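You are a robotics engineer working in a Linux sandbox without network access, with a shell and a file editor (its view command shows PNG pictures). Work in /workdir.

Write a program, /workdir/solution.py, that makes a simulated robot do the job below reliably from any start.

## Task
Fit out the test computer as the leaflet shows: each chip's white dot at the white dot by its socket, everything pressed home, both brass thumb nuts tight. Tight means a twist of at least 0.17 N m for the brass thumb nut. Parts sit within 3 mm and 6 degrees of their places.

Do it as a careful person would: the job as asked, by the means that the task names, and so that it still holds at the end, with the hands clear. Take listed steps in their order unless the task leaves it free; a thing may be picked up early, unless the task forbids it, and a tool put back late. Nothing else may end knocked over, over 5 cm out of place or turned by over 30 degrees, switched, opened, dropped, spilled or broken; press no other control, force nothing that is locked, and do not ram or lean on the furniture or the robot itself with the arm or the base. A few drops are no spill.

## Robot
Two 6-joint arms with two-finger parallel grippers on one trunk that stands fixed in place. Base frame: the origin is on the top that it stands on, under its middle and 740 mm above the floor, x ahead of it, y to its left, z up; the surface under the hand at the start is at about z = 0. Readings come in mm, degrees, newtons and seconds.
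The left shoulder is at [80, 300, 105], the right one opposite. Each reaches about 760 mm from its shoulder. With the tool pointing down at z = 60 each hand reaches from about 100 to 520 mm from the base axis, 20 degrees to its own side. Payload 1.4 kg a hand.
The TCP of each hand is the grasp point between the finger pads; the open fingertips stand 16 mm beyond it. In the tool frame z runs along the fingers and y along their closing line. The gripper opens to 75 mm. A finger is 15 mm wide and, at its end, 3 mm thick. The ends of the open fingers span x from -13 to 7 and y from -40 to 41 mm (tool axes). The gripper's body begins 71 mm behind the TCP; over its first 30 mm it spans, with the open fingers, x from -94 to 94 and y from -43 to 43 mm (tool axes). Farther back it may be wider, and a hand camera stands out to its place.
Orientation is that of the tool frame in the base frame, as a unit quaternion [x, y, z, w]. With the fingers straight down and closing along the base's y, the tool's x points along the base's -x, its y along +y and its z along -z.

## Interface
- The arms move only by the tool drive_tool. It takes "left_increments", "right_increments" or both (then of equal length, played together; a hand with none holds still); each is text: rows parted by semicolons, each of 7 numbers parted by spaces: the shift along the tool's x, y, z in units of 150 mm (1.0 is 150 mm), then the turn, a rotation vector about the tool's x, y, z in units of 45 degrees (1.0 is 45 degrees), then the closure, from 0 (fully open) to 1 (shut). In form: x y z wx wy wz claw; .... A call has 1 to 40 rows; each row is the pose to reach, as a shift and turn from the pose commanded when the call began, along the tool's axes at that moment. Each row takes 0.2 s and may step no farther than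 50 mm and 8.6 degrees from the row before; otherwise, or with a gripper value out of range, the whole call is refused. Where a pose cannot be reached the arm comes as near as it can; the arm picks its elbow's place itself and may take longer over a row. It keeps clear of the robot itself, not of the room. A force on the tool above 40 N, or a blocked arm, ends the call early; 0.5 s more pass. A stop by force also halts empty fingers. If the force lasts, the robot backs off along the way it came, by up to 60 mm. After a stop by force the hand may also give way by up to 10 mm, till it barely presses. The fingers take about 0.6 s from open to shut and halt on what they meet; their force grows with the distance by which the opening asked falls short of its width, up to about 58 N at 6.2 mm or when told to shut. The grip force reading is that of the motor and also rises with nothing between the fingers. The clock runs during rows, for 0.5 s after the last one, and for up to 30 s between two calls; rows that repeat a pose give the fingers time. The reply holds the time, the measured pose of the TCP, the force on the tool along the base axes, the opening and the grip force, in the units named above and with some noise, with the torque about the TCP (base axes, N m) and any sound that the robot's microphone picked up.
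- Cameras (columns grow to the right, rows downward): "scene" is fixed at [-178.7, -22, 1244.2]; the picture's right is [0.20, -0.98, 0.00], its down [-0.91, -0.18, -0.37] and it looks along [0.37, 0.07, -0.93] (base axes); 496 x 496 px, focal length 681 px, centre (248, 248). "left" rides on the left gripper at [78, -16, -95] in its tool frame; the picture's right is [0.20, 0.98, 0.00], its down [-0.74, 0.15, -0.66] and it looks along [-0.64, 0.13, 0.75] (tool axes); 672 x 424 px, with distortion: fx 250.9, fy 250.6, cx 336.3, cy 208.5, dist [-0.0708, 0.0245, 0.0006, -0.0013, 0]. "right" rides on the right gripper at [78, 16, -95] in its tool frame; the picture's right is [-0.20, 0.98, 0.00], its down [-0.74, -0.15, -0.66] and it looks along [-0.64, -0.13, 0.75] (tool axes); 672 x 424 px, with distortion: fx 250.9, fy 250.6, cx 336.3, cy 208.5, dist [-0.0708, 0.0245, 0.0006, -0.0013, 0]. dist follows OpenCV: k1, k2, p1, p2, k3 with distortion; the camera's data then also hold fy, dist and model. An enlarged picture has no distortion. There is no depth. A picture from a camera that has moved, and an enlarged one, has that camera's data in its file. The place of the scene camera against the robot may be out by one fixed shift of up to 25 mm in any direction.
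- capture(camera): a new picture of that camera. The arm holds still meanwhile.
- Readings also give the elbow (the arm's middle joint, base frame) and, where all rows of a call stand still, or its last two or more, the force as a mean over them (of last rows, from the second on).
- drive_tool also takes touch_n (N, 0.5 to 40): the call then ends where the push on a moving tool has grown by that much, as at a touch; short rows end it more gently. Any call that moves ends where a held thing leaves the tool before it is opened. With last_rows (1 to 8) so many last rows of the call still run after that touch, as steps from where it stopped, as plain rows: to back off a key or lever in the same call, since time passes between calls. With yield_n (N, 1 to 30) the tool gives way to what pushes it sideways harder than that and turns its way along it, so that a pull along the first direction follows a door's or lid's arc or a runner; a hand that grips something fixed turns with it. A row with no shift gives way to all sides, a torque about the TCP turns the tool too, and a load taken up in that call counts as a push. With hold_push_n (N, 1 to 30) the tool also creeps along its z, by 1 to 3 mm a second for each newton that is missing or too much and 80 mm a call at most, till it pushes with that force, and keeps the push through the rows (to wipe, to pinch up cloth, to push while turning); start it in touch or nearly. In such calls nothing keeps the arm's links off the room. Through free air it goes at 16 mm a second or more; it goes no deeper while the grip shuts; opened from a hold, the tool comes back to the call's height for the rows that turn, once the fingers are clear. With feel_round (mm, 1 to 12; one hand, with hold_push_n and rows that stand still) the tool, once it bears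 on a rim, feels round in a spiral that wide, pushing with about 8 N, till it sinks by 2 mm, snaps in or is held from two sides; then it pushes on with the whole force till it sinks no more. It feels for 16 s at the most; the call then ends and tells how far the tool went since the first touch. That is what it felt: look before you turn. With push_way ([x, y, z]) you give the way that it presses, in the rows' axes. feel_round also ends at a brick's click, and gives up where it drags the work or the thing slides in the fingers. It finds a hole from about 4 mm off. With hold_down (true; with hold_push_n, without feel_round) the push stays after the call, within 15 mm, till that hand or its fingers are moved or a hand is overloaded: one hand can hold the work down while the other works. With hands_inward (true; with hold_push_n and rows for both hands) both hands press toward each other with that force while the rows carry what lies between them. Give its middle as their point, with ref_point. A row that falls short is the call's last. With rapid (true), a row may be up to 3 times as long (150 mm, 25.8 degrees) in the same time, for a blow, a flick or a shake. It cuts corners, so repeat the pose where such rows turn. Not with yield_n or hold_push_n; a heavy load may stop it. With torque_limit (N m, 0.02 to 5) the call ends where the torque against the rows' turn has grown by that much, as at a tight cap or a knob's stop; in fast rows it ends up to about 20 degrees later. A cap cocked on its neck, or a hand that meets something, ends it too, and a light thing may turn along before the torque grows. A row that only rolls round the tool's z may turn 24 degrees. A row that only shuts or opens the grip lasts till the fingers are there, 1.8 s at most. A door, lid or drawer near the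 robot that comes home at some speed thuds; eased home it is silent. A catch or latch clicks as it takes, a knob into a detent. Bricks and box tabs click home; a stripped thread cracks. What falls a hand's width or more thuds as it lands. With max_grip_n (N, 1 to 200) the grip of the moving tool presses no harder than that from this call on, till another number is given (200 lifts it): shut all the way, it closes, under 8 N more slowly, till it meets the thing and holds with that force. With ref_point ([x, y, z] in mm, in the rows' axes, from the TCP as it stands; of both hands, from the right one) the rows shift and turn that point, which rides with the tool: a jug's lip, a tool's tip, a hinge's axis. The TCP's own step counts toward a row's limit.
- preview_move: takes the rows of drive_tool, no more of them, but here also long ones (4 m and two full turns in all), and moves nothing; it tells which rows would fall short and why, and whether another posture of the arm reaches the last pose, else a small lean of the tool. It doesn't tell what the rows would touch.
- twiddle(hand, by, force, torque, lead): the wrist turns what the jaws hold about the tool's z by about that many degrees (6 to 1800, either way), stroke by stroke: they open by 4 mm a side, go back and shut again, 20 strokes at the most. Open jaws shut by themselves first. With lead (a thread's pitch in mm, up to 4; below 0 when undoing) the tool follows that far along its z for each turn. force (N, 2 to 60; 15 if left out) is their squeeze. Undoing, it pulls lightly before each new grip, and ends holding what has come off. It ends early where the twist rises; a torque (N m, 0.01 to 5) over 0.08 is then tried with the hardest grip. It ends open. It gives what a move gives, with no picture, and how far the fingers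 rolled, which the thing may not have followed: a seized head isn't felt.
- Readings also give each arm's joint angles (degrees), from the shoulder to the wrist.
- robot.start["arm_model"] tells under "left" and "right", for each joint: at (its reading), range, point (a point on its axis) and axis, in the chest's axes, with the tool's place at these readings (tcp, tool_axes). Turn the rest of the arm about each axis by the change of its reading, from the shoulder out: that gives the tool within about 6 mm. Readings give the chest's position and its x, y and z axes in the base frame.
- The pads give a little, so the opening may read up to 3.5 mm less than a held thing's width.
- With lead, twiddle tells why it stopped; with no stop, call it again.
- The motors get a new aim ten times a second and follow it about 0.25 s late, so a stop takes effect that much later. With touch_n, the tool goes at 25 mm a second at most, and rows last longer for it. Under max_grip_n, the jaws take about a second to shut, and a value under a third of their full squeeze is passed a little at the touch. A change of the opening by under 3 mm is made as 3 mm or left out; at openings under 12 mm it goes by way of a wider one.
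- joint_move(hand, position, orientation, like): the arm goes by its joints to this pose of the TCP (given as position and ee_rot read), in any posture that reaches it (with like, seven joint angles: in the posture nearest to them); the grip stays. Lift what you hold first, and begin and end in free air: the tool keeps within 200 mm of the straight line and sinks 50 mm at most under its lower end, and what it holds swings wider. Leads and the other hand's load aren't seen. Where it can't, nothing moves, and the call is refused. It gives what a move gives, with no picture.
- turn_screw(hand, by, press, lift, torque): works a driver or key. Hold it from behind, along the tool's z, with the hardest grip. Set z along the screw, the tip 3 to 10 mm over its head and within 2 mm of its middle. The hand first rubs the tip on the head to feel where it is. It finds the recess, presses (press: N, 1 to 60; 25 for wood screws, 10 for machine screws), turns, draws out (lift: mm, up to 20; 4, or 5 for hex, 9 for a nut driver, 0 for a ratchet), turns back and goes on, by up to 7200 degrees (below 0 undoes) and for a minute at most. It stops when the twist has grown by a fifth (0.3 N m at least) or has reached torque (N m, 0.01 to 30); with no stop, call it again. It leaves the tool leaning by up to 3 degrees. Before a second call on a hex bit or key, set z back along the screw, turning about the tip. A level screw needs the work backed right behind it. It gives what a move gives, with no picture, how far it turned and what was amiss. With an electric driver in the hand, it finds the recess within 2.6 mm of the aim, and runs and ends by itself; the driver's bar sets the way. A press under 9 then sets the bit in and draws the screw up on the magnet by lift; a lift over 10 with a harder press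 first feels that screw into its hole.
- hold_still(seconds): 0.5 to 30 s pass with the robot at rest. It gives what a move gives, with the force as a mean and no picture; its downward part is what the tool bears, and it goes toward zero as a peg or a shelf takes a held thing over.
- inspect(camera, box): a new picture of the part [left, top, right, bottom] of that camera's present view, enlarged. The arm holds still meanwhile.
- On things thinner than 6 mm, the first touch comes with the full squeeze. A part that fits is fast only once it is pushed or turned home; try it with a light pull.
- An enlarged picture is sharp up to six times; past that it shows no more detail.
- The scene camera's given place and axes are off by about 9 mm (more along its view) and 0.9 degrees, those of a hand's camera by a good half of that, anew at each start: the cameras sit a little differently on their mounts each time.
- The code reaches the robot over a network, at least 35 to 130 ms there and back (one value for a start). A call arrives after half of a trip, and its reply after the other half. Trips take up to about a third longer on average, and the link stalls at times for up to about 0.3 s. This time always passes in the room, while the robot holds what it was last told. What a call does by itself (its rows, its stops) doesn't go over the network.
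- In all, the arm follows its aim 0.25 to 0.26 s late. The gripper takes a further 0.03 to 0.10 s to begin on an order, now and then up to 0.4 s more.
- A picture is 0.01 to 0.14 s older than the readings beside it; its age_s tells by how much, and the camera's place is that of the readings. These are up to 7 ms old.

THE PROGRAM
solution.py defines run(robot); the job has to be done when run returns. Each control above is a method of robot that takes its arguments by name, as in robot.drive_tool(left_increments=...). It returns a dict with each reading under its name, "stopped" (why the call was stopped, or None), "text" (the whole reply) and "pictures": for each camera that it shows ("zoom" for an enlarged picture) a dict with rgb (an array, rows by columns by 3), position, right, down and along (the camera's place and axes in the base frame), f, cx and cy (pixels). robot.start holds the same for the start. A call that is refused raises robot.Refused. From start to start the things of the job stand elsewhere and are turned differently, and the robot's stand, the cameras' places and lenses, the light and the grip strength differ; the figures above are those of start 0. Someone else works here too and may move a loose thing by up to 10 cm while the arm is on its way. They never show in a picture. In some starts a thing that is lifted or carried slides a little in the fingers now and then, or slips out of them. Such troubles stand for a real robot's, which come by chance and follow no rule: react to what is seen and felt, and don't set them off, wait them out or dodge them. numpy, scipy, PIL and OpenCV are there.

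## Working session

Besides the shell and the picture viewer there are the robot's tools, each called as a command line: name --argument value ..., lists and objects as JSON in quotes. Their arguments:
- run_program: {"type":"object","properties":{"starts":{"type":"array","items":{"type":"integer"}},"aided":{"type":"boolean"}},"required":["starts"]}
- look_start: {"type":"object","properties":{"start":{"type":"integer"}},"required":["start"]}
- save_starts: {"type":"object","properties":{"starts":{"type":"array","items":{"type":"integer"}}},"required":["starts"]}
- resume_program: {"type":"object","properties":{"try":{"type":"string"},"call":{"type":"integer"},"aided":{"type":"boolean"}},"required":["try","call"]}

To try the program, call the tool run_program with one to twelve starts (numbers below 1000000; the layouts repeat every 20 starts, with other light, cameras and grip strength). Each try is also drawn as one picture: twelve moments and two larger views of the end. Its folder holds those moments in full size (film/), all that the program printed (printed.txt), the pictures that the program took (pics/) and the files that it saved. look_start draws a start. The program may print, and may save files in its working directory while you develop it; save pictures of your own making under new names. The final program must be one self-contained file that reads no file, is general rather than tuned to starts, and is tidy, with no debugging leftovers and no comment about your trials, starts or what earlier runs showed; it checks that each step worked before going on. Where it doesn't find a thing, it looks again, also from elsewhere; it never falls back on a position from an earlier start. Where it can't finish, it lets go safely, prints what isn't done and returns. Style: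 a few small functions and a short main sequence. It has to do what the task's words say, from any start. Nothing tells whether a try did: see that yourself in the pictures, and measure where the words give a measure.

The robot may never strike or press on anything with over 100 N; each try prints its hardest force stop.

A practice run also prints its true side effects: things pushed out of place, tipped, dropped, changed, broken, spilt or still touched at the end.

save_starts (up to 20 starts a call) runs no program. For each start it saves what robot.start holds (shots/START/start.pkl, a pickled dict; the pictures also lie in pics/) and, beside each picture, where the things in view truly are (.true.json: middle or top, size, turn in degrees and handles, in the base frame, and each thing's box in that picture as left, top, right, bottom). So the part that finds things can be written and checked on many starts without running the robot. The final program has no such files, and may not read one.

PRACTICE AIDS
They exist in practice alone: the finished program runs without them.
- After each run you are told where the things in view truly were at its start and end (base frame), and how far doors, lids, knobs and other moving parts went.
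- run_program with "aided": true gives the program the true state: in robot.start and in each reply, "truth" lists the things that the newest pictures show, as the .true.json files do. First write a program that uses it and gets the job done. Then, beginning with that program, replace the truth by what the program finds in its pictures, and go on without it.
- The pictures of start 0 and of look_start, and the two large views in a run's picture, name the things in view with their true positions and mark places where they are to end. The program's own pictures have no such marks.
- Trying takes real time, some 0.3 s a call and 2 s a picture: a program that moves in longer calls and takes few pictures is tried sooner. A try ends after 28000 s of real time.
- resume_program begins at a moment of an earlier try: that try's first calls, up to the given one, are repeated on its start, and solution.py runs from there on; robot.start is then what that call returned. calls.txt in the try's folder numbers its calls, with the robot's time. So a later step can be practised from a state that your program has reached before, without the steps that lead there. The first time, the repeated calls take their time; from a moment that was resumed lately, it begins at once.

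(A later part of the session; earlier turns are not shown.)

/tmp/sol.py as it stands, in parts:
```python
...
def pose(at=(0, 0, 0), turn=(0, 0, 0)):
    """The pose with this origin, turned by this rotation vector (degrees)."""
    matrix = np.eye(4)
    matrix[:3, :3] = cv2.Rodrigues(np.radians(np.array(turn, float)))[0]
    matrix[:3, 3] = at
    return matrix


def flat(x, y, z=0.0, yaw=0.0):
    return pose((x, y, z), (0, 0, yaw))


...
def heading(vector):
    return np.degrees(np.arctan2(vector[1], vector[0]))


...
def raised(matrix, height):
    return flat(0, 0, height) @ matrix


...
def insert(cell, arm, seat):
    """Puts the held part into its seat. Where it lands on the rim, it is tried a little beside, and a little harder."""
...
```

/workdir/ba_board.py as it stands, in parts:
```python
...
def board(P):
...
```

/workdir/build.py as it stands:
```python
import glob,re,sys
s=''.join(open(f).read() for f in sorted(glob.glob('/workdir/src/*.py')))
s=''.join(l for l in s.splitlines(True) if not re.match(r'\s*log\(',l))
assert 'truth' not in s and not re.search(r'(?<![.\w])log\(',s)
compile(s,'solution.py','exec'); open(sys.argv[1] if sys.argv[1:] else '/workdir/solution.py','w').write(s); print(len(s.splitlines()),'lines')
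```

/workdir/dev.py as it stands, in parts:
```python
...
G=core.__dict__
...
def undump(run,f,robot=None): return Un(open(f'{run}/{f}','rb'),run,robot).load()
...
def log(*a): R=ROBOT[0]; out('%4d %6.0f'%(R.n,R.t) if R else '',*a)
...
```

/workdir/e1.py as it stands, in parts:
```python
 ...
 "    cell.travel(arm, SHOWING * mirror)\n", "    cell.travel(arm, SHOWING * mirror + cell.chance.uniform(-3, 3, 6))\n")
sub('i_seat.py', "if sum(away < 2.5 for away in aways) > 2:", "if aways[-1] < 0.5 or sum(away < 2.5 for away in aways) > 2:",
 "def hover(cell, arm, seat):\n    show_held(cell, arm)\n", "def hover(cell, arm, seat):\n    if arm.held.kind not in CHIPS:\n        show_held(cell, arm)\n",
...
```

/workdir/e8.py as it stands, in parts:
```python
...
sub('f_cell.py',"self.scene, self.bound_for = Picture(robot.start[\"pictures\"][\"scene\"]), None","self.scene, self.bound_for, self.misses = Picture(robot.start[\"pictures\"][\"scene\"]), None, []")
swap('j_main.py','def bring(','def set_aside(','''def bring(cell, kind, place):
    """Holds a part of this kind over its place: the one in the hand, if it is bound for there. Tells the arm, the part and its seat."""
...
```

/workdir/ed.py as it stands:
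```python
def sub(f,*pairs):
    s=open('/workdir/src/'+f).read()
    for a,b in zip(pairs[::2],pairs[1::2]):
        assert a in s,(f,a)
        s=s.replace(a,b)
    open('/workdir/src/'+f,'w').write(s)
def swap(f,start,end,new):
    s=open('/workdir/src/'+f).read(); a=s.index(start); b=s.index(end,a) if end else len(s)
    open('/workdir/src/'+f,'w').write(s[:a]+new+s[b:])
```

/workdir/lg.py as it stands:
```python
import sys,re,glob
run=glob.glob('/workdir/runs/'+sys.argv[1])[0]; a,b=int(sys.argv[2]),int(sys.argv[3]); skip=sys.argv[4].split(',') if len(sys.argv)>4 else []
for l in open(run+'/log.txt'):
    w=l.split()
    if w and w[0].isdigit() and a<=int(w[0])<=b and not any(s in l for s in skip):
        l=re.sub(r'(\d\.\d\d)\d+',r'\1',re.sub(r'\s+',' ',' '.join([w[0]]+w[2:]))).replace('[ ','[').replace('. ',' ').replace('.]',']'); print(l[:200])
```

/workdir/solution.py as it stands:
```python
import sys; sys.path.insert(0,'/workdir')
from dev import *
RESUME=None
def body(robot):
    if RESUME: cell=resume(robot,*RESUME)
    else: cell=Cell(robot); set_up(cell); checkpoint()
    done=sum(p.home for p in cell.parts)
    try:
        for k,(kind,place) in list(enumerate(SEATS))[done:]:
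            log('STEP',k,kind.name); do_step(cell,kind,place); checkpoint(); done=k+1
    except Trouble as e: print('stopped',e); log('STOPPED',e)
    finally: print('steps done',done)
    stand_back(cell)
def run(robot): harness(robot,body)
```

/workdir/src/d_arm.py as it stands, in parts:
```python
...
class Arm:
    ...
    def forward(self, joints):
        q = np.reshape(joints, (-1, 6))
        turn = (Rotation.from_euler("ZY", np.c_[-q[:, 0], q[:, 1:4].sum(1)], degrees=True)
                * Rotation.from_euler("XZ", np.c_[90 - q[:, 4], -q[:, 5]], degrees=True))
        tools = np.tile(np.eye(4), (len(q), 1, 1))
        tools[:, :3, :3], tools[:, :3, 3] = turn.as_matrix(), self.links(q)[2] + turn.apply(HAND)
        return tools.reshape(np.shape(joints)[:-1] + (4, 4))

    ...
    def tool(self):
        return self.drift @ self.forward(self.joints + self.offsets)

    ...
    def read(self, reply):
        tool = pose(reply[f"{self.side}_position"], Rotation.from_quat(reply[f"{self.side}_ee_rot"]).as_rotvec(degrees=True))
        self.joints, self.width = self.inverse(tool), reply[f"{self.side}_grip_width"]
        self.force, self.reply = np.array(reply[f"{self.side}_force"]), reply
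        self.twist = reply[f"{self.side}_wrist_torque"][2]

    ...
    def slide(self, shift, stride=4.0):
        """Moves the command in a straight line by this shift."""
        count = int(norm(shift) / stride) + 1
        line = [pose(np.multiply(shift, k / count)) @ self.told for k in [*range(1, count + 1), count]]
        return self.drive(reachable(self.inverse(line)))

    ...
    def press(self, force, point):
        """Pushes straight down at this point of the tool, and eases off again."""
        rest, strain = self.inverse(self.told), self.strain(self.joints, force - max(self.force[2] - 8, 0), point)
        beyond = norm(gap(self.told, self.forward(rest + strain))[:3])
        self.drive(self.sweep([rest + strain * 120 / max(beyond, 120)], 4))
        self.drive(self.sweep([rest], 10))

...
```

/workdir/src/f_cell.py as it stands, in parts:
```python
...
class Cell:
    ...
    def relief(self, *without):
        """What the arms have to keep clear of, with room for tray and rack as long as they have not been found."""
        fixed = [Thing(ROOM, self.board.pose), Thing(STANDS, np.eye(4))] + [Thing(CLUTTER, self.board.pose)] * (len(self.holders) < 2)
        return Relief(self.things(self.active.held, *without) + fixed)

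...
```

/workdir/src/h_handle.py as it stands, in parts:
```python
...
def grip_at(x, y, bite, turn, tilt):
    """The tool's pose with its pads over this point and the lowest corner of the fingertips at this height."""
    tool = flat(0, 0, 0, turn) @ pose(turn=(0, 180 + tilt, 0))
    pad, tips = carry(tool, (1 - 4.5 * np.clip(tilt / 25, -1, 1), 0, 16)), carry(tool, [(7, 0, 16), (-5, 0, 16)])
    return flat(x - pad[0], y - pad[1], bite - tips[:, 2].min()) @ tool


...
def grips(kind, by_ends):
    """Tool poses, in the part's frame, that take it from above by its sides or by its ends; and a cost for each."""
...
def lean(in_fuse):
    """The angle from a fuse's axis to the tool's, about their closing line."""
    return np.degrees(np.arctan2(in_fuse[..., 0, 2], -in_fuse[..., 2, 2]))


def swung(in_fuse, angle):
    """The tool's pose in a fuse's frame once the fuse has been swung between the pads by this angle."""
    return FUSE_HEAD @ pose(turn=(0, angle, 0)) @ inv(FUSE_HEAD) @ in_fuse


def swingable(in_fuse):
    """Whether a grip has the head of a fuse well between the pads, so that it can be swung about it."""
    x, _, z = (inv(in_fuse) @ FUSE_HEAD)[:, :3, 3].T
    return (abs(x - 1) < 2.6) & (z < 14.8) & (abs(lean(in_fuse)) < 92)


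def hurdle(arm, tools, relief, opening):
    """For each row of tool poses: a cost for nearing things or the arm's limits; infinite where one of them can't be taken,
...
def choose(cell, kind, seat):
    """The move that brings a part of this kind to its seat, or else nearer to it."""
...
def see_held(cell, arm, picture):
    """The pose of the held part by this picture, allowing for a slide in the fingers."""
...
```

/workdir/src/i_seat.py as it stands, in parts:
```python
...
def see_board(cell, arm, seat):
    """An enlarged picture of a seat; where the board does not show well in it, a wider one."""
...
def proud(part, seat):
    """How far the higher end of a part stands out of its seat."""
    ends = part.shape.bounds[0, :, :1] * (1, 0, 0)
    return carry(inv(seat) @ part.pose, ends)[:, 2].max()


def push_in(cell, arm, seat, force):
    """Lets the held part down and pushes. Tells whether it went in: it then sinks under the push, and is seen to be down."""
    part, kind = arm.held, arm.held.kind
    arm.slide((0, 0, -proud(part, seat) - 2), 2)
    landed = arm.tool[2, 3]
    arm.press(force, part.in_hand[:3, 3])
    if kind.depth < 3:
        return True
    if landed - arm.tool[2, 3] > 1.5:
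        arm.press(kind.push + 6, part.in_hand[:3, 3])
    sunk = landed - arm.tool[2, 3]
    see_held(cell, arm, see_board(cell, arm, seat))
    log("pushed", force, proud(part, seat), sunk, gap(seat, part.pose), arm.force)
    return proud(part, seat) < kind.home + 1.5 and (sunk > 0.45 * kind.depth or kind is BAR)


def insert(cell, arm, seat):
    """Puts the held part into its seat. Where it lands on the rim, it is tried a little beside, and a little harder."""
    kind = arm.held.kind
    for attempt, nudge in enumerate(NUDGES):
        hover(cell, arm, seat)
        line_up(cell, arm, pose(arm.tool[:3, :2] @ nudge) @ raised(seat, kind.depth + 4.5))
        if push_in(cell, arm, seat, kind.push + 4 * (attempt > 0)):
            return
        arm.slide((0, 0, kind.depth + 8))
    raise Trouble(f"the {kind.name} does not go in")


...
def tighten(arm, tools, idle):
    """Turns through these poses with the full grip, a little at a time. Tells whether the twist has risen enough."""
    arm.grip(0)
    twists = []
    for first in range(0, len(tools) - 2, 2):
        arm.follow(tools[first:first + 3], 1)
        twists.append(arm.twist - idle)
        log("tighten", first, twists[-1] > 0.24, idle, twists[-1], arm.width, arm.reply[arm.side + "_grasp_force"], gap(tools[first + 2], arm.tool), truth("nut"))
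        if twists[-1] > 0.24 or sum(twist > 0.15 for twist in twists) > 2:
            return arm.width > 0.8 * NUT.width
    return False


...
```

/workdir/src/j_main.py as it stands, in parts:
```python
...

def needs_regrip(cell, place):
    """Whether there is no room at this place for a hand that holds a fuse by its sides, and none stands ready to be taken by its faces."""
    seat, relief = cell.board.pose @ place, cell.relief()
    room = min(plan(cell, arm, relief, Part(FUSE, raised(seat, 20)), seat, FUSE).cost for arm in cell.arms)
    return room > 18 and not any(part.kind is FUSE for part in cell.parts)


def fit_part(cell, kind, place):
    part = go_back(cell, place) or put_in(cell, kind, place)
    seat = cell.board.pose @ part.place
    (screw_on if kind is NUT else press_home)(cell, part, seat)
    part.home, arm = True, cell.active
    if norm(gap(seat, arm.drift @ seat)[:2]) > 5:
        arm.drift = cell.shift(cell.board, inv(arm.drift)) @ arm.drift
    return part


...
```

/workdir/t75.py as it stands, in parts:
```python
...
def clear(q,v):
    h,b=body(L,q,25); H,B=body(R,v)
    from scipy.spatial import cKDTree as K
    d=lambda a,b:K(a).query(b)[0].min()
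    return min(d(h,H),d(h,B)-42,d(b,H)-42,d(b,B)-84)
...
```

```bash
cd /workdir; python lg.py 066_start7 705 800 fit#,held | cut -c1-200 | head -70; python - <<'E'
import sys; sys.path.insert(0,'/workdir')
from dev import *
D=undump('/workdir/runs/066_start7','drives.pkl'); cell=undump('/workdir/runs/066_start7','cell.pkl')
for d in D:
    if 725<=d['n']<=760:
        a=cell.arms[d['side']=='right']; T=a.forward(d['joints']+d['offsets']); C=a.forward(d['told']+d['offsets'])
        print(d['n'],d['side'],T[:3,3],'told-',gap(T,C),d['force'],d['ok'])
E
```

```text
705 seen at seat 0.62 -0.02 0.94 [0.13 0.05 -0.23 0.28 1.2 -0.39]
705 CHECKPOINT
705 STEP 12 red card
705 MOVE red card right True grip 4.45 [321.27 -214.2 7.48 0.91 -1.08 -98.14] [66.06 298.13] tilt -38.00 [5.52 -0 66.92]
714 gripped [1.15 -0 1.32 -0 0.05 -0 ] 0.6
720 SHOWN 0.99 0.80 [-0.76 -0 0.01 0 -0.46 -0.02]
722 miss [-0.98 3.91 -12.39 0.25 0.31 0.75] in hand [0.37 -0.01 -0.38 0.25 -0.23 0.37]
727 miss [1.39 -0.82 -2.13 0.13 0.25 -0.54] in hand [-0.33 0.13 -0.45 0.3 -0.18 0.71]
732 miss [0.43 0.05 1.28 0.03 -0 -0.13] in hand [0.05 0.12 -0.42 0.29 -0.29 0.66]
738 pushed 26 3.86 3.84 [-0.62 0.73 3.31 0.63 0.14 0.9 ] [-0.9 -0.6 1.2]
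743 SHOWN 0.97 0.87 [-0.22 -0.01 -0.26 -0 -0.23 -0.03]
745 miss [1.42 5.34 -8.37 0.6 -0.14 0.07] in hand [-0.48 0.07 -0.55 0.31 -0.3 0.99]
750 miss [0.94 -1.1 -1.65 0.01 0.28 0.04] in hand [-0.18 0.03 -0.47 0.25 -0.32 0.84]
755 miss [0.05 -0.54 -0.51 -0.19 0.07 0.11] in hand [-0.16 0.07 -0.47 0.29 -0.25 0.72]
761 pushed 30 4.35 3.80 [-0.7 1.32 3.69 0.77 0.16 1.17] [2.2 0.3 3.9]
766 SHOWN 0.94 0.81 [-0.17 0.02 -0.15 -0.01 -0.16 -0 ]
768 miss [2.57 3.97 -10.18 0.4 -0.04 0.09] in hand [-0.3 0.09 -0.54 0.33 -0.43 0.8 ]
771 miss [1.74 -2.04 0.26 -0.18 -0.18 -0.39] in hand [-0.69 0.09 -0.62 0.37 -0.32 0.85]
774 miss [-0.34 -0.34 -0.36 0.04 0.03 0.24] in hand [-0.03 0.1 -0.5 0.34 -0.29 0.54]
780 pushed 30 4.54 3.66 [-0.14 1.06 3.68 0.99 0.38 0.42] [1.2 1.4 2.5]
785 SHOWN 0.94 0.86 [-0.01 0.01 -0.18 0.01 0.01 0 ]
787 miss [1.14 5.05 -10.2 0.42 0.01 0.03] in hand [-0.32 0.14 -0.6 0.38 -0.45 1.01]
790 miss [1.74 -1.03 -0.36 0.13 0.05 -0.11] in hand [-0.51 0.12 -0.58 0.35 -0.27 0.97]
795 miss [0.32 -0.29 -0.31 -0.01 0.01 -0.23] in hand [-0.25 0.09 -0.56 0.34 -0.39 1.02]
725 right [385.45  76.27  91.33] told- [ 1.91  1.78  0.11  0.19 -0.01 -0.06] [0.1 0.9 0.5] True
726 right [387.27  76.38  95.09] told- [ 0.86  2.02 -2.51  0.29  0.34  0.03] [-0.2  0.   0.4] True
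728 right [389.31  74.84  91.09] told- [ 0.65  2.38  0.08  0.24 -0.14  0.04] [-0.2  0.2  0.4] True
729 right [389.55  74.83  93.49] told- [ 0.15  2.73 -1.2   0.35  0.18  0.24] [1.1 1.4 1.6] True
730 right [389.06  76.07  93.36] told- [ 0.24  1.84 -1.4   0.07  0.32  0.31] [-0.1  0.9  0.2] True
731 right [388.34  75.46  91.93] told- [ 0.86  2.05 -0.22  0.19  0.12  0.02] [0.5 0.8 0.1] True
733 right [387.85  77.03  88.07] told- [ 1.29  0.42 -8.81 -0.66  0.42 -0.27] [4.1 1.1 4.5] True
734 right [383.86  73.04  76.51] told- [-40.54 -62.47 -88.29 -19.43  12.26  -2.03] [-1.7 -2.  19.8] True
735 right [387.61  76.41  84.52] told- [ 1.53  1.04 -5.26 -0.49 -0.02 -0.53] [-1.9 -2.8  0.8] True
736 right [384.55  72.44  76.11] told- [-41.1  -63.07 -89.79 -19.82  12.18  -2.03] [-0.7 -0.7 21.8] True
737 right [387.22  76.32  84.23] told- [ 1.92  1.14 -4.97 -0.57  0.06 -0.49] [-0.9 -0.6  1.2] True
739 right [387.35  76.51  93.85] told- [ 1.86  1.    0.61 -0.16 -0.15 -0.15] [-1.5 -1.1 -0.8] True
740 right [316.41 -64.9  173.46] told- [-0.63  0.41  4.1   0.36 -0.52 -0.37] [ 0.7  0.1 -1. ] True
741 left [225.66 133.21 293.29] told- [ 1.08  0.04 -0.57  0.09  0.1   0.22] [ 0.8  0.8 -0.8] True
743 left [323.28 299.59 308.81] told- [ 1.83  0.41  1.24 -0.16 -0.22 -0.06] [-0.8 -0.7 -1.1] True
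744 right [386.18  72.49 101.24] told- [ 1.1   6.05  2.6   1.   -0.44  0.68] [-1.5 -2.5 -0.5] True
746 right [386.14  77.85  92.15] told- [ 1.9   1.36  0.03  0.25  0.   -0.15] [3.3 2.9 1.4] True
747 right [387.72  76.11  90.96] told- [ 1.08  2.67  1.62  0.4  -0.16  0.1 ] [-4.1 -2.8 -1.5] True
748 right [387.57  77.28  95.26] told- [ 1.04  2.13 -1.56  0.    0.08  0.16] [0.2 0.  0.8] True
749 right [387.17  77.25  94.2 ] told- [ 1.35  2.07 -1.98  0.06  0.27  0.18] [ 0.6 -0.5  1.1] True
751 right [387.83  75.73  90.57] told- [1.85 2.52 0.56 0.18 0.21 0.1 ] [0.8 0.2 0.7] True
752 right [388.41  77.04  91.53] told- [ 1.61  1.45  0.78  0.32 -0.03  0.07] [ 0.9 -0.3 -1.3] True
753 right [388.12  75.32  90.74] told- [ 1.92  2.64  2.2   0.43 -0.16  0.03] [-2.8 -2.  -1.4] True
754 right [388.65  75.95  93.25] told- [1.56 2.5  0.79 0.19 0.02 0.13] [-2.5 -0.7 -0.9] True
756 right [388.33  77.51  88.25] told- [ 1.82  0.89 -8.6  -0.44 -0.12 -0.15] [ 1.8 -0.2  4.4] True
757 right [385.14  72.21  76.42] told- [-40.71 -61.24 -89.31 -19.43  11.98  -2.02] [-2.7 -1.  21.1] True
758 right [387.82  76.2   84.76] told- [ 2.33  2.2  -5.11 -0.41 -0.   -0.55] [-1.8 -1.1  1.1] True
759 right [384.75  72.52  76.03] told- [-40.58 -62.03 -89.41 -19.65  12.13  -2.03] [-1.4 -1.9 21.4] True
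760 right [386.72  77.11  84.44] told- [ 3.43  1.29 -4.79 -0.42 -0.15 -0.6 ] [2.2 0.3 3.9] True
```

```bash
cd /workdir; cat > t81.py <<'E'
from dev import *
G['log']=lambda *a: print('   ',*a)
for run,f in (('/workdir/runs/066_start28','cell_331.pkl'),):
  cell=undump(run,f); arm=cell.arms[0]; relief=cell.relief()
  for place in FUSE_PLACES:
    goal=cell.board.pose@place; kind=FUSE
    way = [flat(0, 0, height) for height in (0, kind.depth + 3, kind.depth + 14)]+[pose(turn=(0, tilt, 0)) for tilt in (-5, 5)]
    takes=grips(LYING_FUSE,False)[0]; rows=np.flatnonzero(swingable(inv(LIE)@takes))
    print('swingable leans',lean(inv(LIE)@takes[rows]).round(), (inv(inv(LIE)@takes[rows])@FUSE_HEAD)[:,[0,2],3].round(1).tolist())
    for r in rows:
        puts=np.array([swung(inv(LIE)@takes[r],lean(inv(LIE)@takes[r])-t) for t in range(-30,31,10)])
        print(lean(inv(LIE)@takes[r]).round(),[hurdle(arm,goal@flat(0,0,0,turn)@np.array(way)@puts[:,None],relief,25).round(1) for turn in (0,180)])
    P,c=grips(FUSE,False); H=np.array([hurdle(arm,goal@flat(0,0,0,turn)@np.array(way)@P[:,None],relief,25) for turn in (0,180)]).min(0)
    print([(round(lean(p)),round(h,1),(inv(p)@FUSE_HEAD)[[0,2],3].round(1).tolist()) for p,h in zip(P,H) if h<20])
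E
python t81.py
```

```text
swingable leans [-87. -77. -72. -87. -77. -72.] [[1.0, 13.8], [2.5, 14.5], [3.3, 14.7], [1.0, 13.8], [-0.5, 14.5], [-1.3, 14.7]]
-87.0 [array([inf, inf, inf, inf, inf, inf, inf]), array([inf, inf, inf, inf, inf, inf, inf])]
-77.0 [array([inf, inf, inf, inf, inf, inf, inf]), array([inf, inf, inf, inf, inf, inf, inf])]
-72.0 [array([inf, inf, inf, inf, inf, inf, inf]), array([inf, inf, inf, inf, inf, inf, inf])]
-87.0 [array([inf, inf, inf, inf, inf, inf, inf]), array([inf, inf, inf, inf, inf, inf, inf])]
-77.0 [array([inf, inf, inf, inf, inf, inf, inf]), array([inf, inf, inf, inf, inf, inf, inf])]
-72.0 [array([inf, inf, inf, inf, inf, inf, inf]), array([inf, inf, inf, inf, inf, inf, inf])]
[(15, np.float64(0.2), [3.2, 14.2]), (15, np.float64(0.2), [3.7, 16.0]), (20, np.float64(8.0), [4.0, 14.2]), (-15, np.float64(0.2), [3.2, 14.2]), (-15, np.float64(0.2), [3.7, 16.0]), (-20, np.float64(8.0), [4.0, 14.2])]
swingable leans [-87. -77. -72. -87. -77. -72.] [[1.0, 13.8], [2.5, 14.5], [3.3, 14.7], [1.0, 13.8], [-0.5, 14.5], [-1.3, 14.7]]
-87.0 [array([inf, 1. , 0.5, 0.4, 0.3, 0.3, 3.6]), array([inf, inf, inf, inf, inf, inf, inf])]
-77.0 [array([inf, 1. , 0.5, 0.4, 0.3, 0.2, 2.3]), array([inf, inf, inf, inf, inf, inf, inf])]
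-72.0 [array([inf, 1. , 0.5, 0.4, 0.3, 0.2, 1.6]), array([inf, inf, inf, inf, inf, inf, inf])]
-87.0 [array([inf, inf, inf, inf, inf, inf, inf]), array([3.6, 0.3, 0.3, 0.4, 0.5, 1. , inf])]
-77.0 [array([inf, inf, inf, inf, inf, inf, inf]), array([6. , 0.3, 0.3, 0.4, 0.5, 1. , inf])]
-72.0 [array([inf, inf, inf, inf, inf, inf, inf]), array([7.3, 0.3, 0.3, 0.4, 0.5, 1. , inf])]
[(0, np.float64(0.4), [1.0, 13.3]), (0, np.float64(0.4), [1.0, 15.2]), (10, np.float64(0.3), [2.5, 14.1]), (10, np.float64(0.3), [2.8, 15.9]), (-10, np.float64(0.5), [-0.5, 14.1]), (-10, np.float64(0.5), [-0.8, 15.9]), (15, np.float64(0.2), [3.2, 14.2]), (15, np.float64(0.2), [3.7, 16.0]), (-15, np.float64(0.7), [-1.2, 14.2]), (-15, np.float64(0.7), [-1.7, 16.0]), (20, np.float64(0.2), [4.0, 14.2]), (20, np.float64(0.2), [4.6, 16.0]), (-20, np.float64(1.0), [-2.0, 14.2]), (-20, np.float64(1.1), [-2.6, 16.0]), (-24, np.float64(1.6), [-2.5, 14.2]), (-24, np.float64(1.8), [-3.3, 15.8]), (-27, np.float64(3.0), [-2.6, 14.2]), (-27, np.float64(3.5), [-3.4, 15.8]), (30, np.float64(0.9), [4.5, 14.3]), (30, np.float64(0.6), [5.5, 15.9]), (38, np.float64(14.0), [4.4, 14.6]), (38, np.float64(9.8), [5.5, 16.1]), (0, np.float64(0.4), [1.0, 13.3]), (0, np.float64(0.4), [1.0, 15.2]), (-10, np.float64(0.3), [2.5, 14.1]), (-10, np.float64(0.3), [2.8, 15.9]), (10, np.float64(0.5), [-0.5, 14.1]), (10, np.float64(0.5), [-0.8, 15.9]), (-15, np.float64(0.2), [3.2, 14.2]), (-15, np.float64(0.2), [3.7, 16.0]), (15, np.float64(0.7), [-1.2, 14.2]), (15, np.float64(0.7), [-1.7, 16.0]), (-20, np.float64(0.2), [4.0, 14.2]), (-20, np.float64(0.2), [4.6, 16.0]), (20, np.float64(1.0), [-2.0, 14.2]), (20, np.float64(1.1), [-2.6, 16.0]), (24, np.float64(1.6), [-2.5, 14.2]), (24, np.float64(1.8), [-3.3, 15.8]), (27, np.float64(3.0),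 [-2.6, 14.2]), (27, np.float64(3.5), [-3.4, 15.8]), (-30, np.float64(0.9), [4.5, 14.3]), (-30, np.float64(0.6), [5.5, 15.9]), (-38, np.float64(14.0), [4.4, 14.6]), (-38, np.float64(9.8), [5.5, 16.1])]
```

```bash
cd /workdir; python - <<'E'
from ed import *
swap('j_main.py','def needs_regrip(','def fit_part(','''def needs_regrip(cell, place):
    """Whether there is little room at this place for a hand that holds a fuse by its sides, and none stands ready to be taken by its faces."""
    holds = np.array([grip_at(0, 0, FUSE.bite, turn, tilt) for turn in FUSE.turns for tilt in range(-30, 31, 5)])
    ways = np.array([raised(cell.board.pose @ place, height) for height in (0, 9, 20)]) @ holds[:, None]
    room = max((hurdle(arm, ways, cell.relief(), FUSE.width + 6) < 4).sum() for arm in cell.arms)
    log("room", room)
    return room < 6 and not any(part.kind is FUSE for part in cell.parts)


''')
sub('d_arm.py','strain * 120 / max(beyond, 120)','strain * 200 / max(beyond, 200)')
swap('i_seat.py','def push_in(','def insert(','''def push_in(cell, arm, seat, force):
    """Lets the held part down and pushes. Tells whether it went in: it then sinks under the push, and is seen to be down."""
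    part, kind = arm.held, arm.held.kind
    arm.slide((0, 0, -proud(part, seat) - 2), 2)
    landed = arm.tool[2, 3]
    arm.press(force, part.in_hand[:3, 3])
    if kind.depth < 3:
        return True
    for more in (6, 10):
        if landed - arm.tool[2, 3] > 1.5:
            arm.press(kind.push + more, part.in_hand[:3, 3])
        sunk = landed - arm.tool[2, 3]
        see_held(cell, arm, see_board(cell, arm, seat))
        log("pushed", force, proud(part, seat), sunk, gap(seat, part.pose), arm.force)
        if proud(part, seat) < kind.home + 1.5 and (sunk > 0.45 * kind.depth or kind is BAR):
            return True
        if sunk < 2 or kind is BAR:
            break
    return False


''')
E
cat > t80.py <<'E'
from dev import *
L=[]; G['log']=lambda *a: L.append(a)
seen=set()
for run in sorted(glob.glob('/workdir/runs/06[0-6]_*'))[::-1]:
    st=int(run.split('start')[1])
    if st in seen: continue
    fs=sorted(glob.glob(run+'/cell_*.pkl'),key=lambda f:int(f.split('_')[-1][:-4]))
    if not fs: continue
    try: cell=undump(run,os.path.basename(fs[0]))
    except Exception as e: print(run,e); continue
    seen.add(st); cell.misses=[]; cell.setbacks=0; cell.chance=np.random.default_rng(0)
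    for kind,place in SEATS[:5]: 
        p=[p for p in cell.parts if p.kind is kind and p.holder is not cell.board]
        if p: p[0].pose,p[0].holder=cell.board.pose@place,cell.board
    L.clear(); r=[needs_regrip(cell,p) for p in FUSE_PLACES]; rooms=[l[1] for l in L]
    try: m=choose(cell,FUSE,cell.board.pose@FUSE_PLACES[int(r[0])]); o=(m.arm.side,m.direct,round(m.cost,1),round(m.width,1))
    except Trouble as e: o=e
    print(run[-12:],cell.board.pose[:2,3].round(),round(heading(cell.board.pose[:,0])),rooms,o,flush=True)
E
python t80.py
```

```text
s/066_start9 [316.  15.] -93 [np.int64(15), np.int64(22)] ('left', False, np.float64(7.9), 0)
s/066_start7 [316.  27.] -91 [np.int64(15), np.int64(20)] ('right', True, np.float64(5.3), np.float64(19.1))
s/066_start6 [319.  25.] -91 [np.int64(14), np.int64(18)] ('left', True, np.float64(5.6), np.float64(19.1))
s/066_start3 [310. 335.] -89 [np.int64(0), np.int64(7)] ('left', True, np.float64(6.1), np.float64(19.1))
/066_start28 [327. 225.] -92 [np.int64(3), np.int64(12)] ('left', False, np.float64(12.4), np.float64(19.1))
/066_start16 [323.  27.] -91 [np.int64(13), np.int64(18)] ('left', False, np.float64(6.1), 0)
/066_start15 [310. 334.] -89 [np.int64(0), np.int64(7)] ('left', False, np.float64(9.3), np.float64(19.1))
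/066_start14 [315. 279.] -91 [np.int64(0), np.int64(10)] ('left', True, np.float64(5.8), np.float64(19.1))
/066_start11 [259. 191.] -88 [np.int64(5), np.int64(17)] ('left', False, np.float64(6.9), 0)
/066_start10 [322. 328.] -90 [np.int64(1), np.int64(8)] ('left', False, np.float64(4.9), 0)
s/066_start1 [307. 334.] -89 [np.int64(0), np.int64(7)] ('left', False, np.float64(4.9), 0)
s/066_start0 [320.  27.] -91 [np.int64(14), np.int64(19)] ('left', True, np.float64(6.6), np.float64(19.1))
/064_start19 [270. 286.] -88 [np.int64(0), np.int64(5)] ('left', True, np.float64(6.5), np.float64(19.1))
/064_start18 [299. 334.] -89 [np.int64(0), np.int64(6)] ('left', True, np.float64(5.3), np.float64(19.1))
/064_start17 [310. 182.] -90 [np.int64(5), np.int64(15)] ('left', True, np.float64(3.7), np.float64(19.1))
/064_start13 [312.  21.] -91 [np.int64(15), np.int64(21)] ('left', True, np.float64(6.7), np.float64(19.1))
/064_start12 [319.  25.] -91 [np.int64(15), np.int64(20)] ('left', True, np.float64(8.2), np.float64(19.1))
/063_start25 [322.  22.] -92 [np.int64(15), np.int64(21)] ('left', True, np.float64(9.3), np.float64(19.1))
/063_start24 [314.  27.] -90 [np.int64(15), np.int64(20)] ('left', False, np.float64(9.2), np.float64(19.1))
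/063_start22 [324. 178.] -90 [np.int64(5), np.int64(12)] ('left', True, np.float64(3.9), np.float64(19.1))
/062_start26 [319.  24.] -91 [np.int64(14), np.int64(18)] ('left', True, np.float64(5.6), np.float64(19.1))
/062_start23 [312. 334.] -89 [np.int64(0), np.int64(7)] ('left', True, np.float64(5.6), np.float64(19.1))
/062_start21 [307. 334.] -89 [np.int64(0), np.int64(7)] ('left', False, np.float64(4.9), 0)
/062_start20 [320.  27.] -91 [np.int64(14), np.int64(19)] ('left', True, np.float64(7.6), np.float64(19.1))
/061_start27 [315.  27.] -91 [np.int64(15), np.int64(20)] ('left', True, np.float64(4.1), np.float64(5.1))
/060_start31 [258. 191.] -88 [np.int64(5), np.int64(17)] ('left', False, np.float64(7.2), 0)
```

```bash
cd /workdir; python lg.py 066_start16 1040 1330 fit#,held | grep -v "miss\|candidate" | cut -c1-230 | head -90
```

```text
1041 ran 3.93 21.1 0.02 []
1044 seen at seat 0.90 3.56 0 [-0.13 -0.08 3.55 -0.01 -0.08 0 ]
1047 ran 3.56 21.1 0.02 []
1050 seen at seat 0.92 3.06 0 [-0.11 0.04 3.06 0.02 -0.02 -0 ]
1053 ran 3.06 21.4 0.07 []
1056 seen at seat 0.93 2.82 0 [-0.16 -0 2.82 0.03 -0.01 -0 ]
1060 ran 2.82 21.1 0.02 []
1063 seen at seat 0.91 2.53 0 [-0.16 -0.03 2.52 -0 -0.06 -0 ]
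1067 ran 2.53 21.1 0.06 []
1070 seen at seat 0.88 2.21 0 [-0.14 -0.02 2.2 0.01 -0.08 -0 ]
1073 ran 2.21 21.1 0.01 []
1076 seen at seat 0.90 1.81 0 [-0.13 0 1.8 -0 -0.05 -0 ]
1080 ran 1.81 21.1 0.06 []
1083 seen at seat 0.89 1.53 0 [-0.18 -0.05 1.53 -0.01 -0.05 -0 ]
1086 ran 1.53 21.1 0.03 []
1089 seen at seat 0.92 1.25 0 [-0.11 -0.12 1.24 -0 -0.09 -0 ]
1092 ran 1.25 21.1 0.01 []
1095 seen at seat 0.91 0.96 0 [-0.16 -0.08 0.95 0.01 -0.08 0 ]
1099 ran 0.96 21.1 0.06 []
1102 seen at seat 0.88 0.55 0 [-0.11 -0.01 0.53 -0.03 -0.11 0 ]
1106 tighten 0 False 0.06 0.02 20.8 51.1 [0.68 -0.78 0.64 -0.23 -0.15 0.54] []
1107 tighten 2 False 0.06 0.01 20.8 50.6 [0.92 -0.99 0.14 -0.33 -0.1 0.72] []
1108 tighten 4 False 0.06 0.0 20.8 51.7 [1.25 -1.07 0.14 -0.43 -0.05 0.95] []
1109 tighten 6 False 0.06 0.15 20.8 51.4 [0.94 -1.79 0.26 -0.7 -0.09 1.92] []
1110 tighten 8 True 0.06 0.32 20.8 50.8 [0.6 -2.43 0.17 -0.98 -0.18 3.1 ] []
1113 seen at seat 0.89 0.39 0 [-0.13 -0.04 0.38 0 -0.1 0 ]
1117 tighten 0 False 0.06 0.24 20.5 50.8 [2.31 0.29 -1.1 -0.35 -0.23 2.73] []
1118 tighten 2 False 0.06 0.07 20.1 51.2 [4.84 -0.98 -0.79 -0.74 -0.58 1.61] []
1119 tighten 4 False 0.06 -0.03 0.0 38.8 [15.84 -5.17 2.16 -1.8 -3.6 1.35] []
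1120 tighten 6 False 0.06 -0.08 0.0 39.2 [12.78 -5.07 3 -1.03 -2.77 0.41] []
1121 tighten 8 False 0.06 -0.03 0.0 39.2 [12.8 -4.19 4.3 -1.11 -2.81 0.26] []
1122 tighten 10 False 0.06 -0.01 0.0 39.1 [11.95 -4.46 4.38 -1.19 -2.81 0.15] []
1123 tighten 12 False 0.06 -0.03 0.0 39.0 [11.53 -5.26 4.07 -1.38 -2.93 0.01] []
1124 tighten 14 False 0.06 -0.06 0.0 39.0 [10.18 -5.81 4.48 -1.64 -2.53 -0.31] []
1127 seen at seat 0.94 0.43 0 [-0.15 -0.04 0.42 -0.02 -0.11 -0 ]
1131 tighten 0 False 0.06 0.19 20.5 51.2 [2.06 -0.4 0.46 -0.45 -0.42 1.92] []
1132 tighten 2 False 0.06 0.03 19.8 51.7 [4.79 -1.31 0.66 -0.46 -1.11 1.21] []
1133 tighten 4 False 0.06 -0.06 0.0 39.4 [15.81 -3.97 1.9 -1.32 -3.37 1.4 ] []
1134 tighten 6 False 0.06 -0.00 0.0 39.2 [13.62 -4.69 1.28 -1.25 -3.13 0.43] []
1135 tighten 8 False 0.06 0.0 0.0 38.4 [13.39 -5.45 0.84 -1.48 -2.98 0.47] []
1136 tighten 10 False 0.06 -0.01 0.0 39.4 [12.51 -6.72 1.1 -1.94 -2.85 0.37] []
1137 tighten 12 False 0.06 -0.03 0.0 39.9 [11.92 -7.18 1.27 -2.15 -2.55 0.09] []
1138 tighten 14 False 0.06 -0.01 0.0 39.6 [11.13 -8.07 1.66 -2.13 -2.44 -0.01] []
1141 seen at seat 0.91 0.47 0 [-0.19 -0.03 0.46 0 -0.1 -0 ]
1145 tighten 0 False 0.05 0.22 20.5 50.9 [0.59 0.26 0.56 -0.12 -0.27 2.33] []
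1146 tighten 2 True 0.05 0.28 21.1 50.9 [2 -0.34 0.72 -0.54 -0.1 3.14] []
1148 CHECKPOINT
1148 STEP 17 thumb nut
1148 MOVE thumb nut right True grip 4.01 [468.85 -133.9 -0.11 -0.1 0.29 13.81] [-148.1 216.41] tilt -29.99 [-3.24 0 17.66]
1159 touched -0.56 [1.26 -0.05 -0.97 0.17 0.04 0.07] [0.5 1.2 5.3]
1160 gripped [-1.28 0 1.09 0 -0.26 0 ] 20.8
1165 SHOWN 0.99 0.88 [-1.77 0 1.82 -0 -2.08 0.01]
1178 turned [0.2 0.46 0.29 0.39 -0.12 0.73] [0 0.6 2.9] []
1180 SLID 0.65 0.91
1180 pushed -4 5.89 [-0.62 -0.39 5.76 0.84 -0.07 -90.19] []
1183 stroke left 29 2.64 [-85.14 158.59 0 ]
1187 seen at seat 0.90 6.83 0 [-0.26 -0.07 6.82 0.05 -0.05 0 ]
1191 ran 6.83 21.4 0.01 []
1194 seen at seat 0.91 6.02 0 [-0.28 -0.13 6.03 0.04 -0.06 0 ]
1197 ran 6.02 21.1 0.03 []
1200 seen at seat 0.91 5.71 0 [-0.34 -0.22 5.7 0.08 -0.08 -0 ]
1204 ran 5.71 21.1 0.04 []
1207 seen at seat 0.93 5.11 0 [-0.32 -0.2 5.11 0.04 -0.04 -0 ]
1210 ran 5.11 21.1 0.07 []
1213 seen at seat 0.93 4.53 0 [-0.32 -0.22 4.53 0.07 -0.06 -0 ]
1216 ran 4.53 21.1 0.04 []
1219 seen at seat 0.95 3.98 0 [-0.33 -0.19 3.97 0.05 -0.05 -0 ]
1222 ran 3.98 21.1 0.07 []
1225 seen at seat 0.92 3.38 0 [-0.25 -0.23 3.38 0.08 -0.04 0 ]
1228 ran 3.38 21.1 0.04 []
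1231 seen at seat 0.89 2.56 0 [-0.33 -0.11 2.56 0.02 -0.05 0 ]
1235 ran 2.56 21.1 -0.01 []
1238 seen at seat 0.90 2.00 0 [-0.31 -0.06 2 -0 -0.03 -0 ]
1242 ran 2.00 21.4 0.04 []
1245 seen at seat 0.86 1.42 0 [-0.3 -0.1 1.42 0.06 -0.04 -0 ]
1249 ran 1.42 21.1 0.13 []
1252 seen at seat 0.88 0.96 0 [-0.33 -0.16 0.95 0.07 -0.04 0 ]
1256 ran 0.96 0.0 0.0 []
1260 seen at seat 0.92 0.83 0 [-0.18 -0.1 0.83 0.03 -0.04 0 ]
1264 ran 0.83 0.0 -0.03 []
1268 seen at seat 0.91 0.86 0 [-0.3 -0.13 0.86 0.06 -0.03 0 ]
1272 ran 0.86 0.0 0.0 []
1276 seen at seat 0.92 0.85 0 [-0.31 -0.13 0.85 0.09 -0.04 0 ]
1280 tighten 0 True 0.04 0.32 20.8 50.8 [-0.34 0.64 0.43 0.03 0.54 2.26] []
1284 seen at seat 0.92 0.74 0 [-0.22 -0.14 0.73 0.06 -0.05 0 ]
1287 tighten 0 True 0.04 0.33 20.8 51.2 [-0.14 0.66 -2.04 0.25 0.35 2.72] []
1289 CHECKPOINT
```

```bash
cd /workdir; python - <<'E'
from ed import *
sub('j_main.py','return room < 6 and','return room < 5 and')
sub('i_seat.py','''        if twists[-1] > 0.24 or sum(twist > 0.15 for twist in twists) > 2:
            return arm.width > 0.8 * NUT.width
    return False''','''        if arm.width < 0.8 * NUT.width:
            break
        if twists[-1] > 0.24 or sum(twist > 0.15 for twist in twists) > 2:
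            return True
    return False''')
s=open('build.py').read().replace("re.match(r'\\s*log\\(',l)","re.match(r'\\s*log(_views)?\\(',l)"); open('build.py','w').write(s)
E
python build.py /tmp/b.py && python -m pyflakes /tmp/b.py 2>&1 | head; cp old/sol_full.py solution.py; python -c "import solution"
```

```text
2026 lines
python3.13: No module named pyflakes
```

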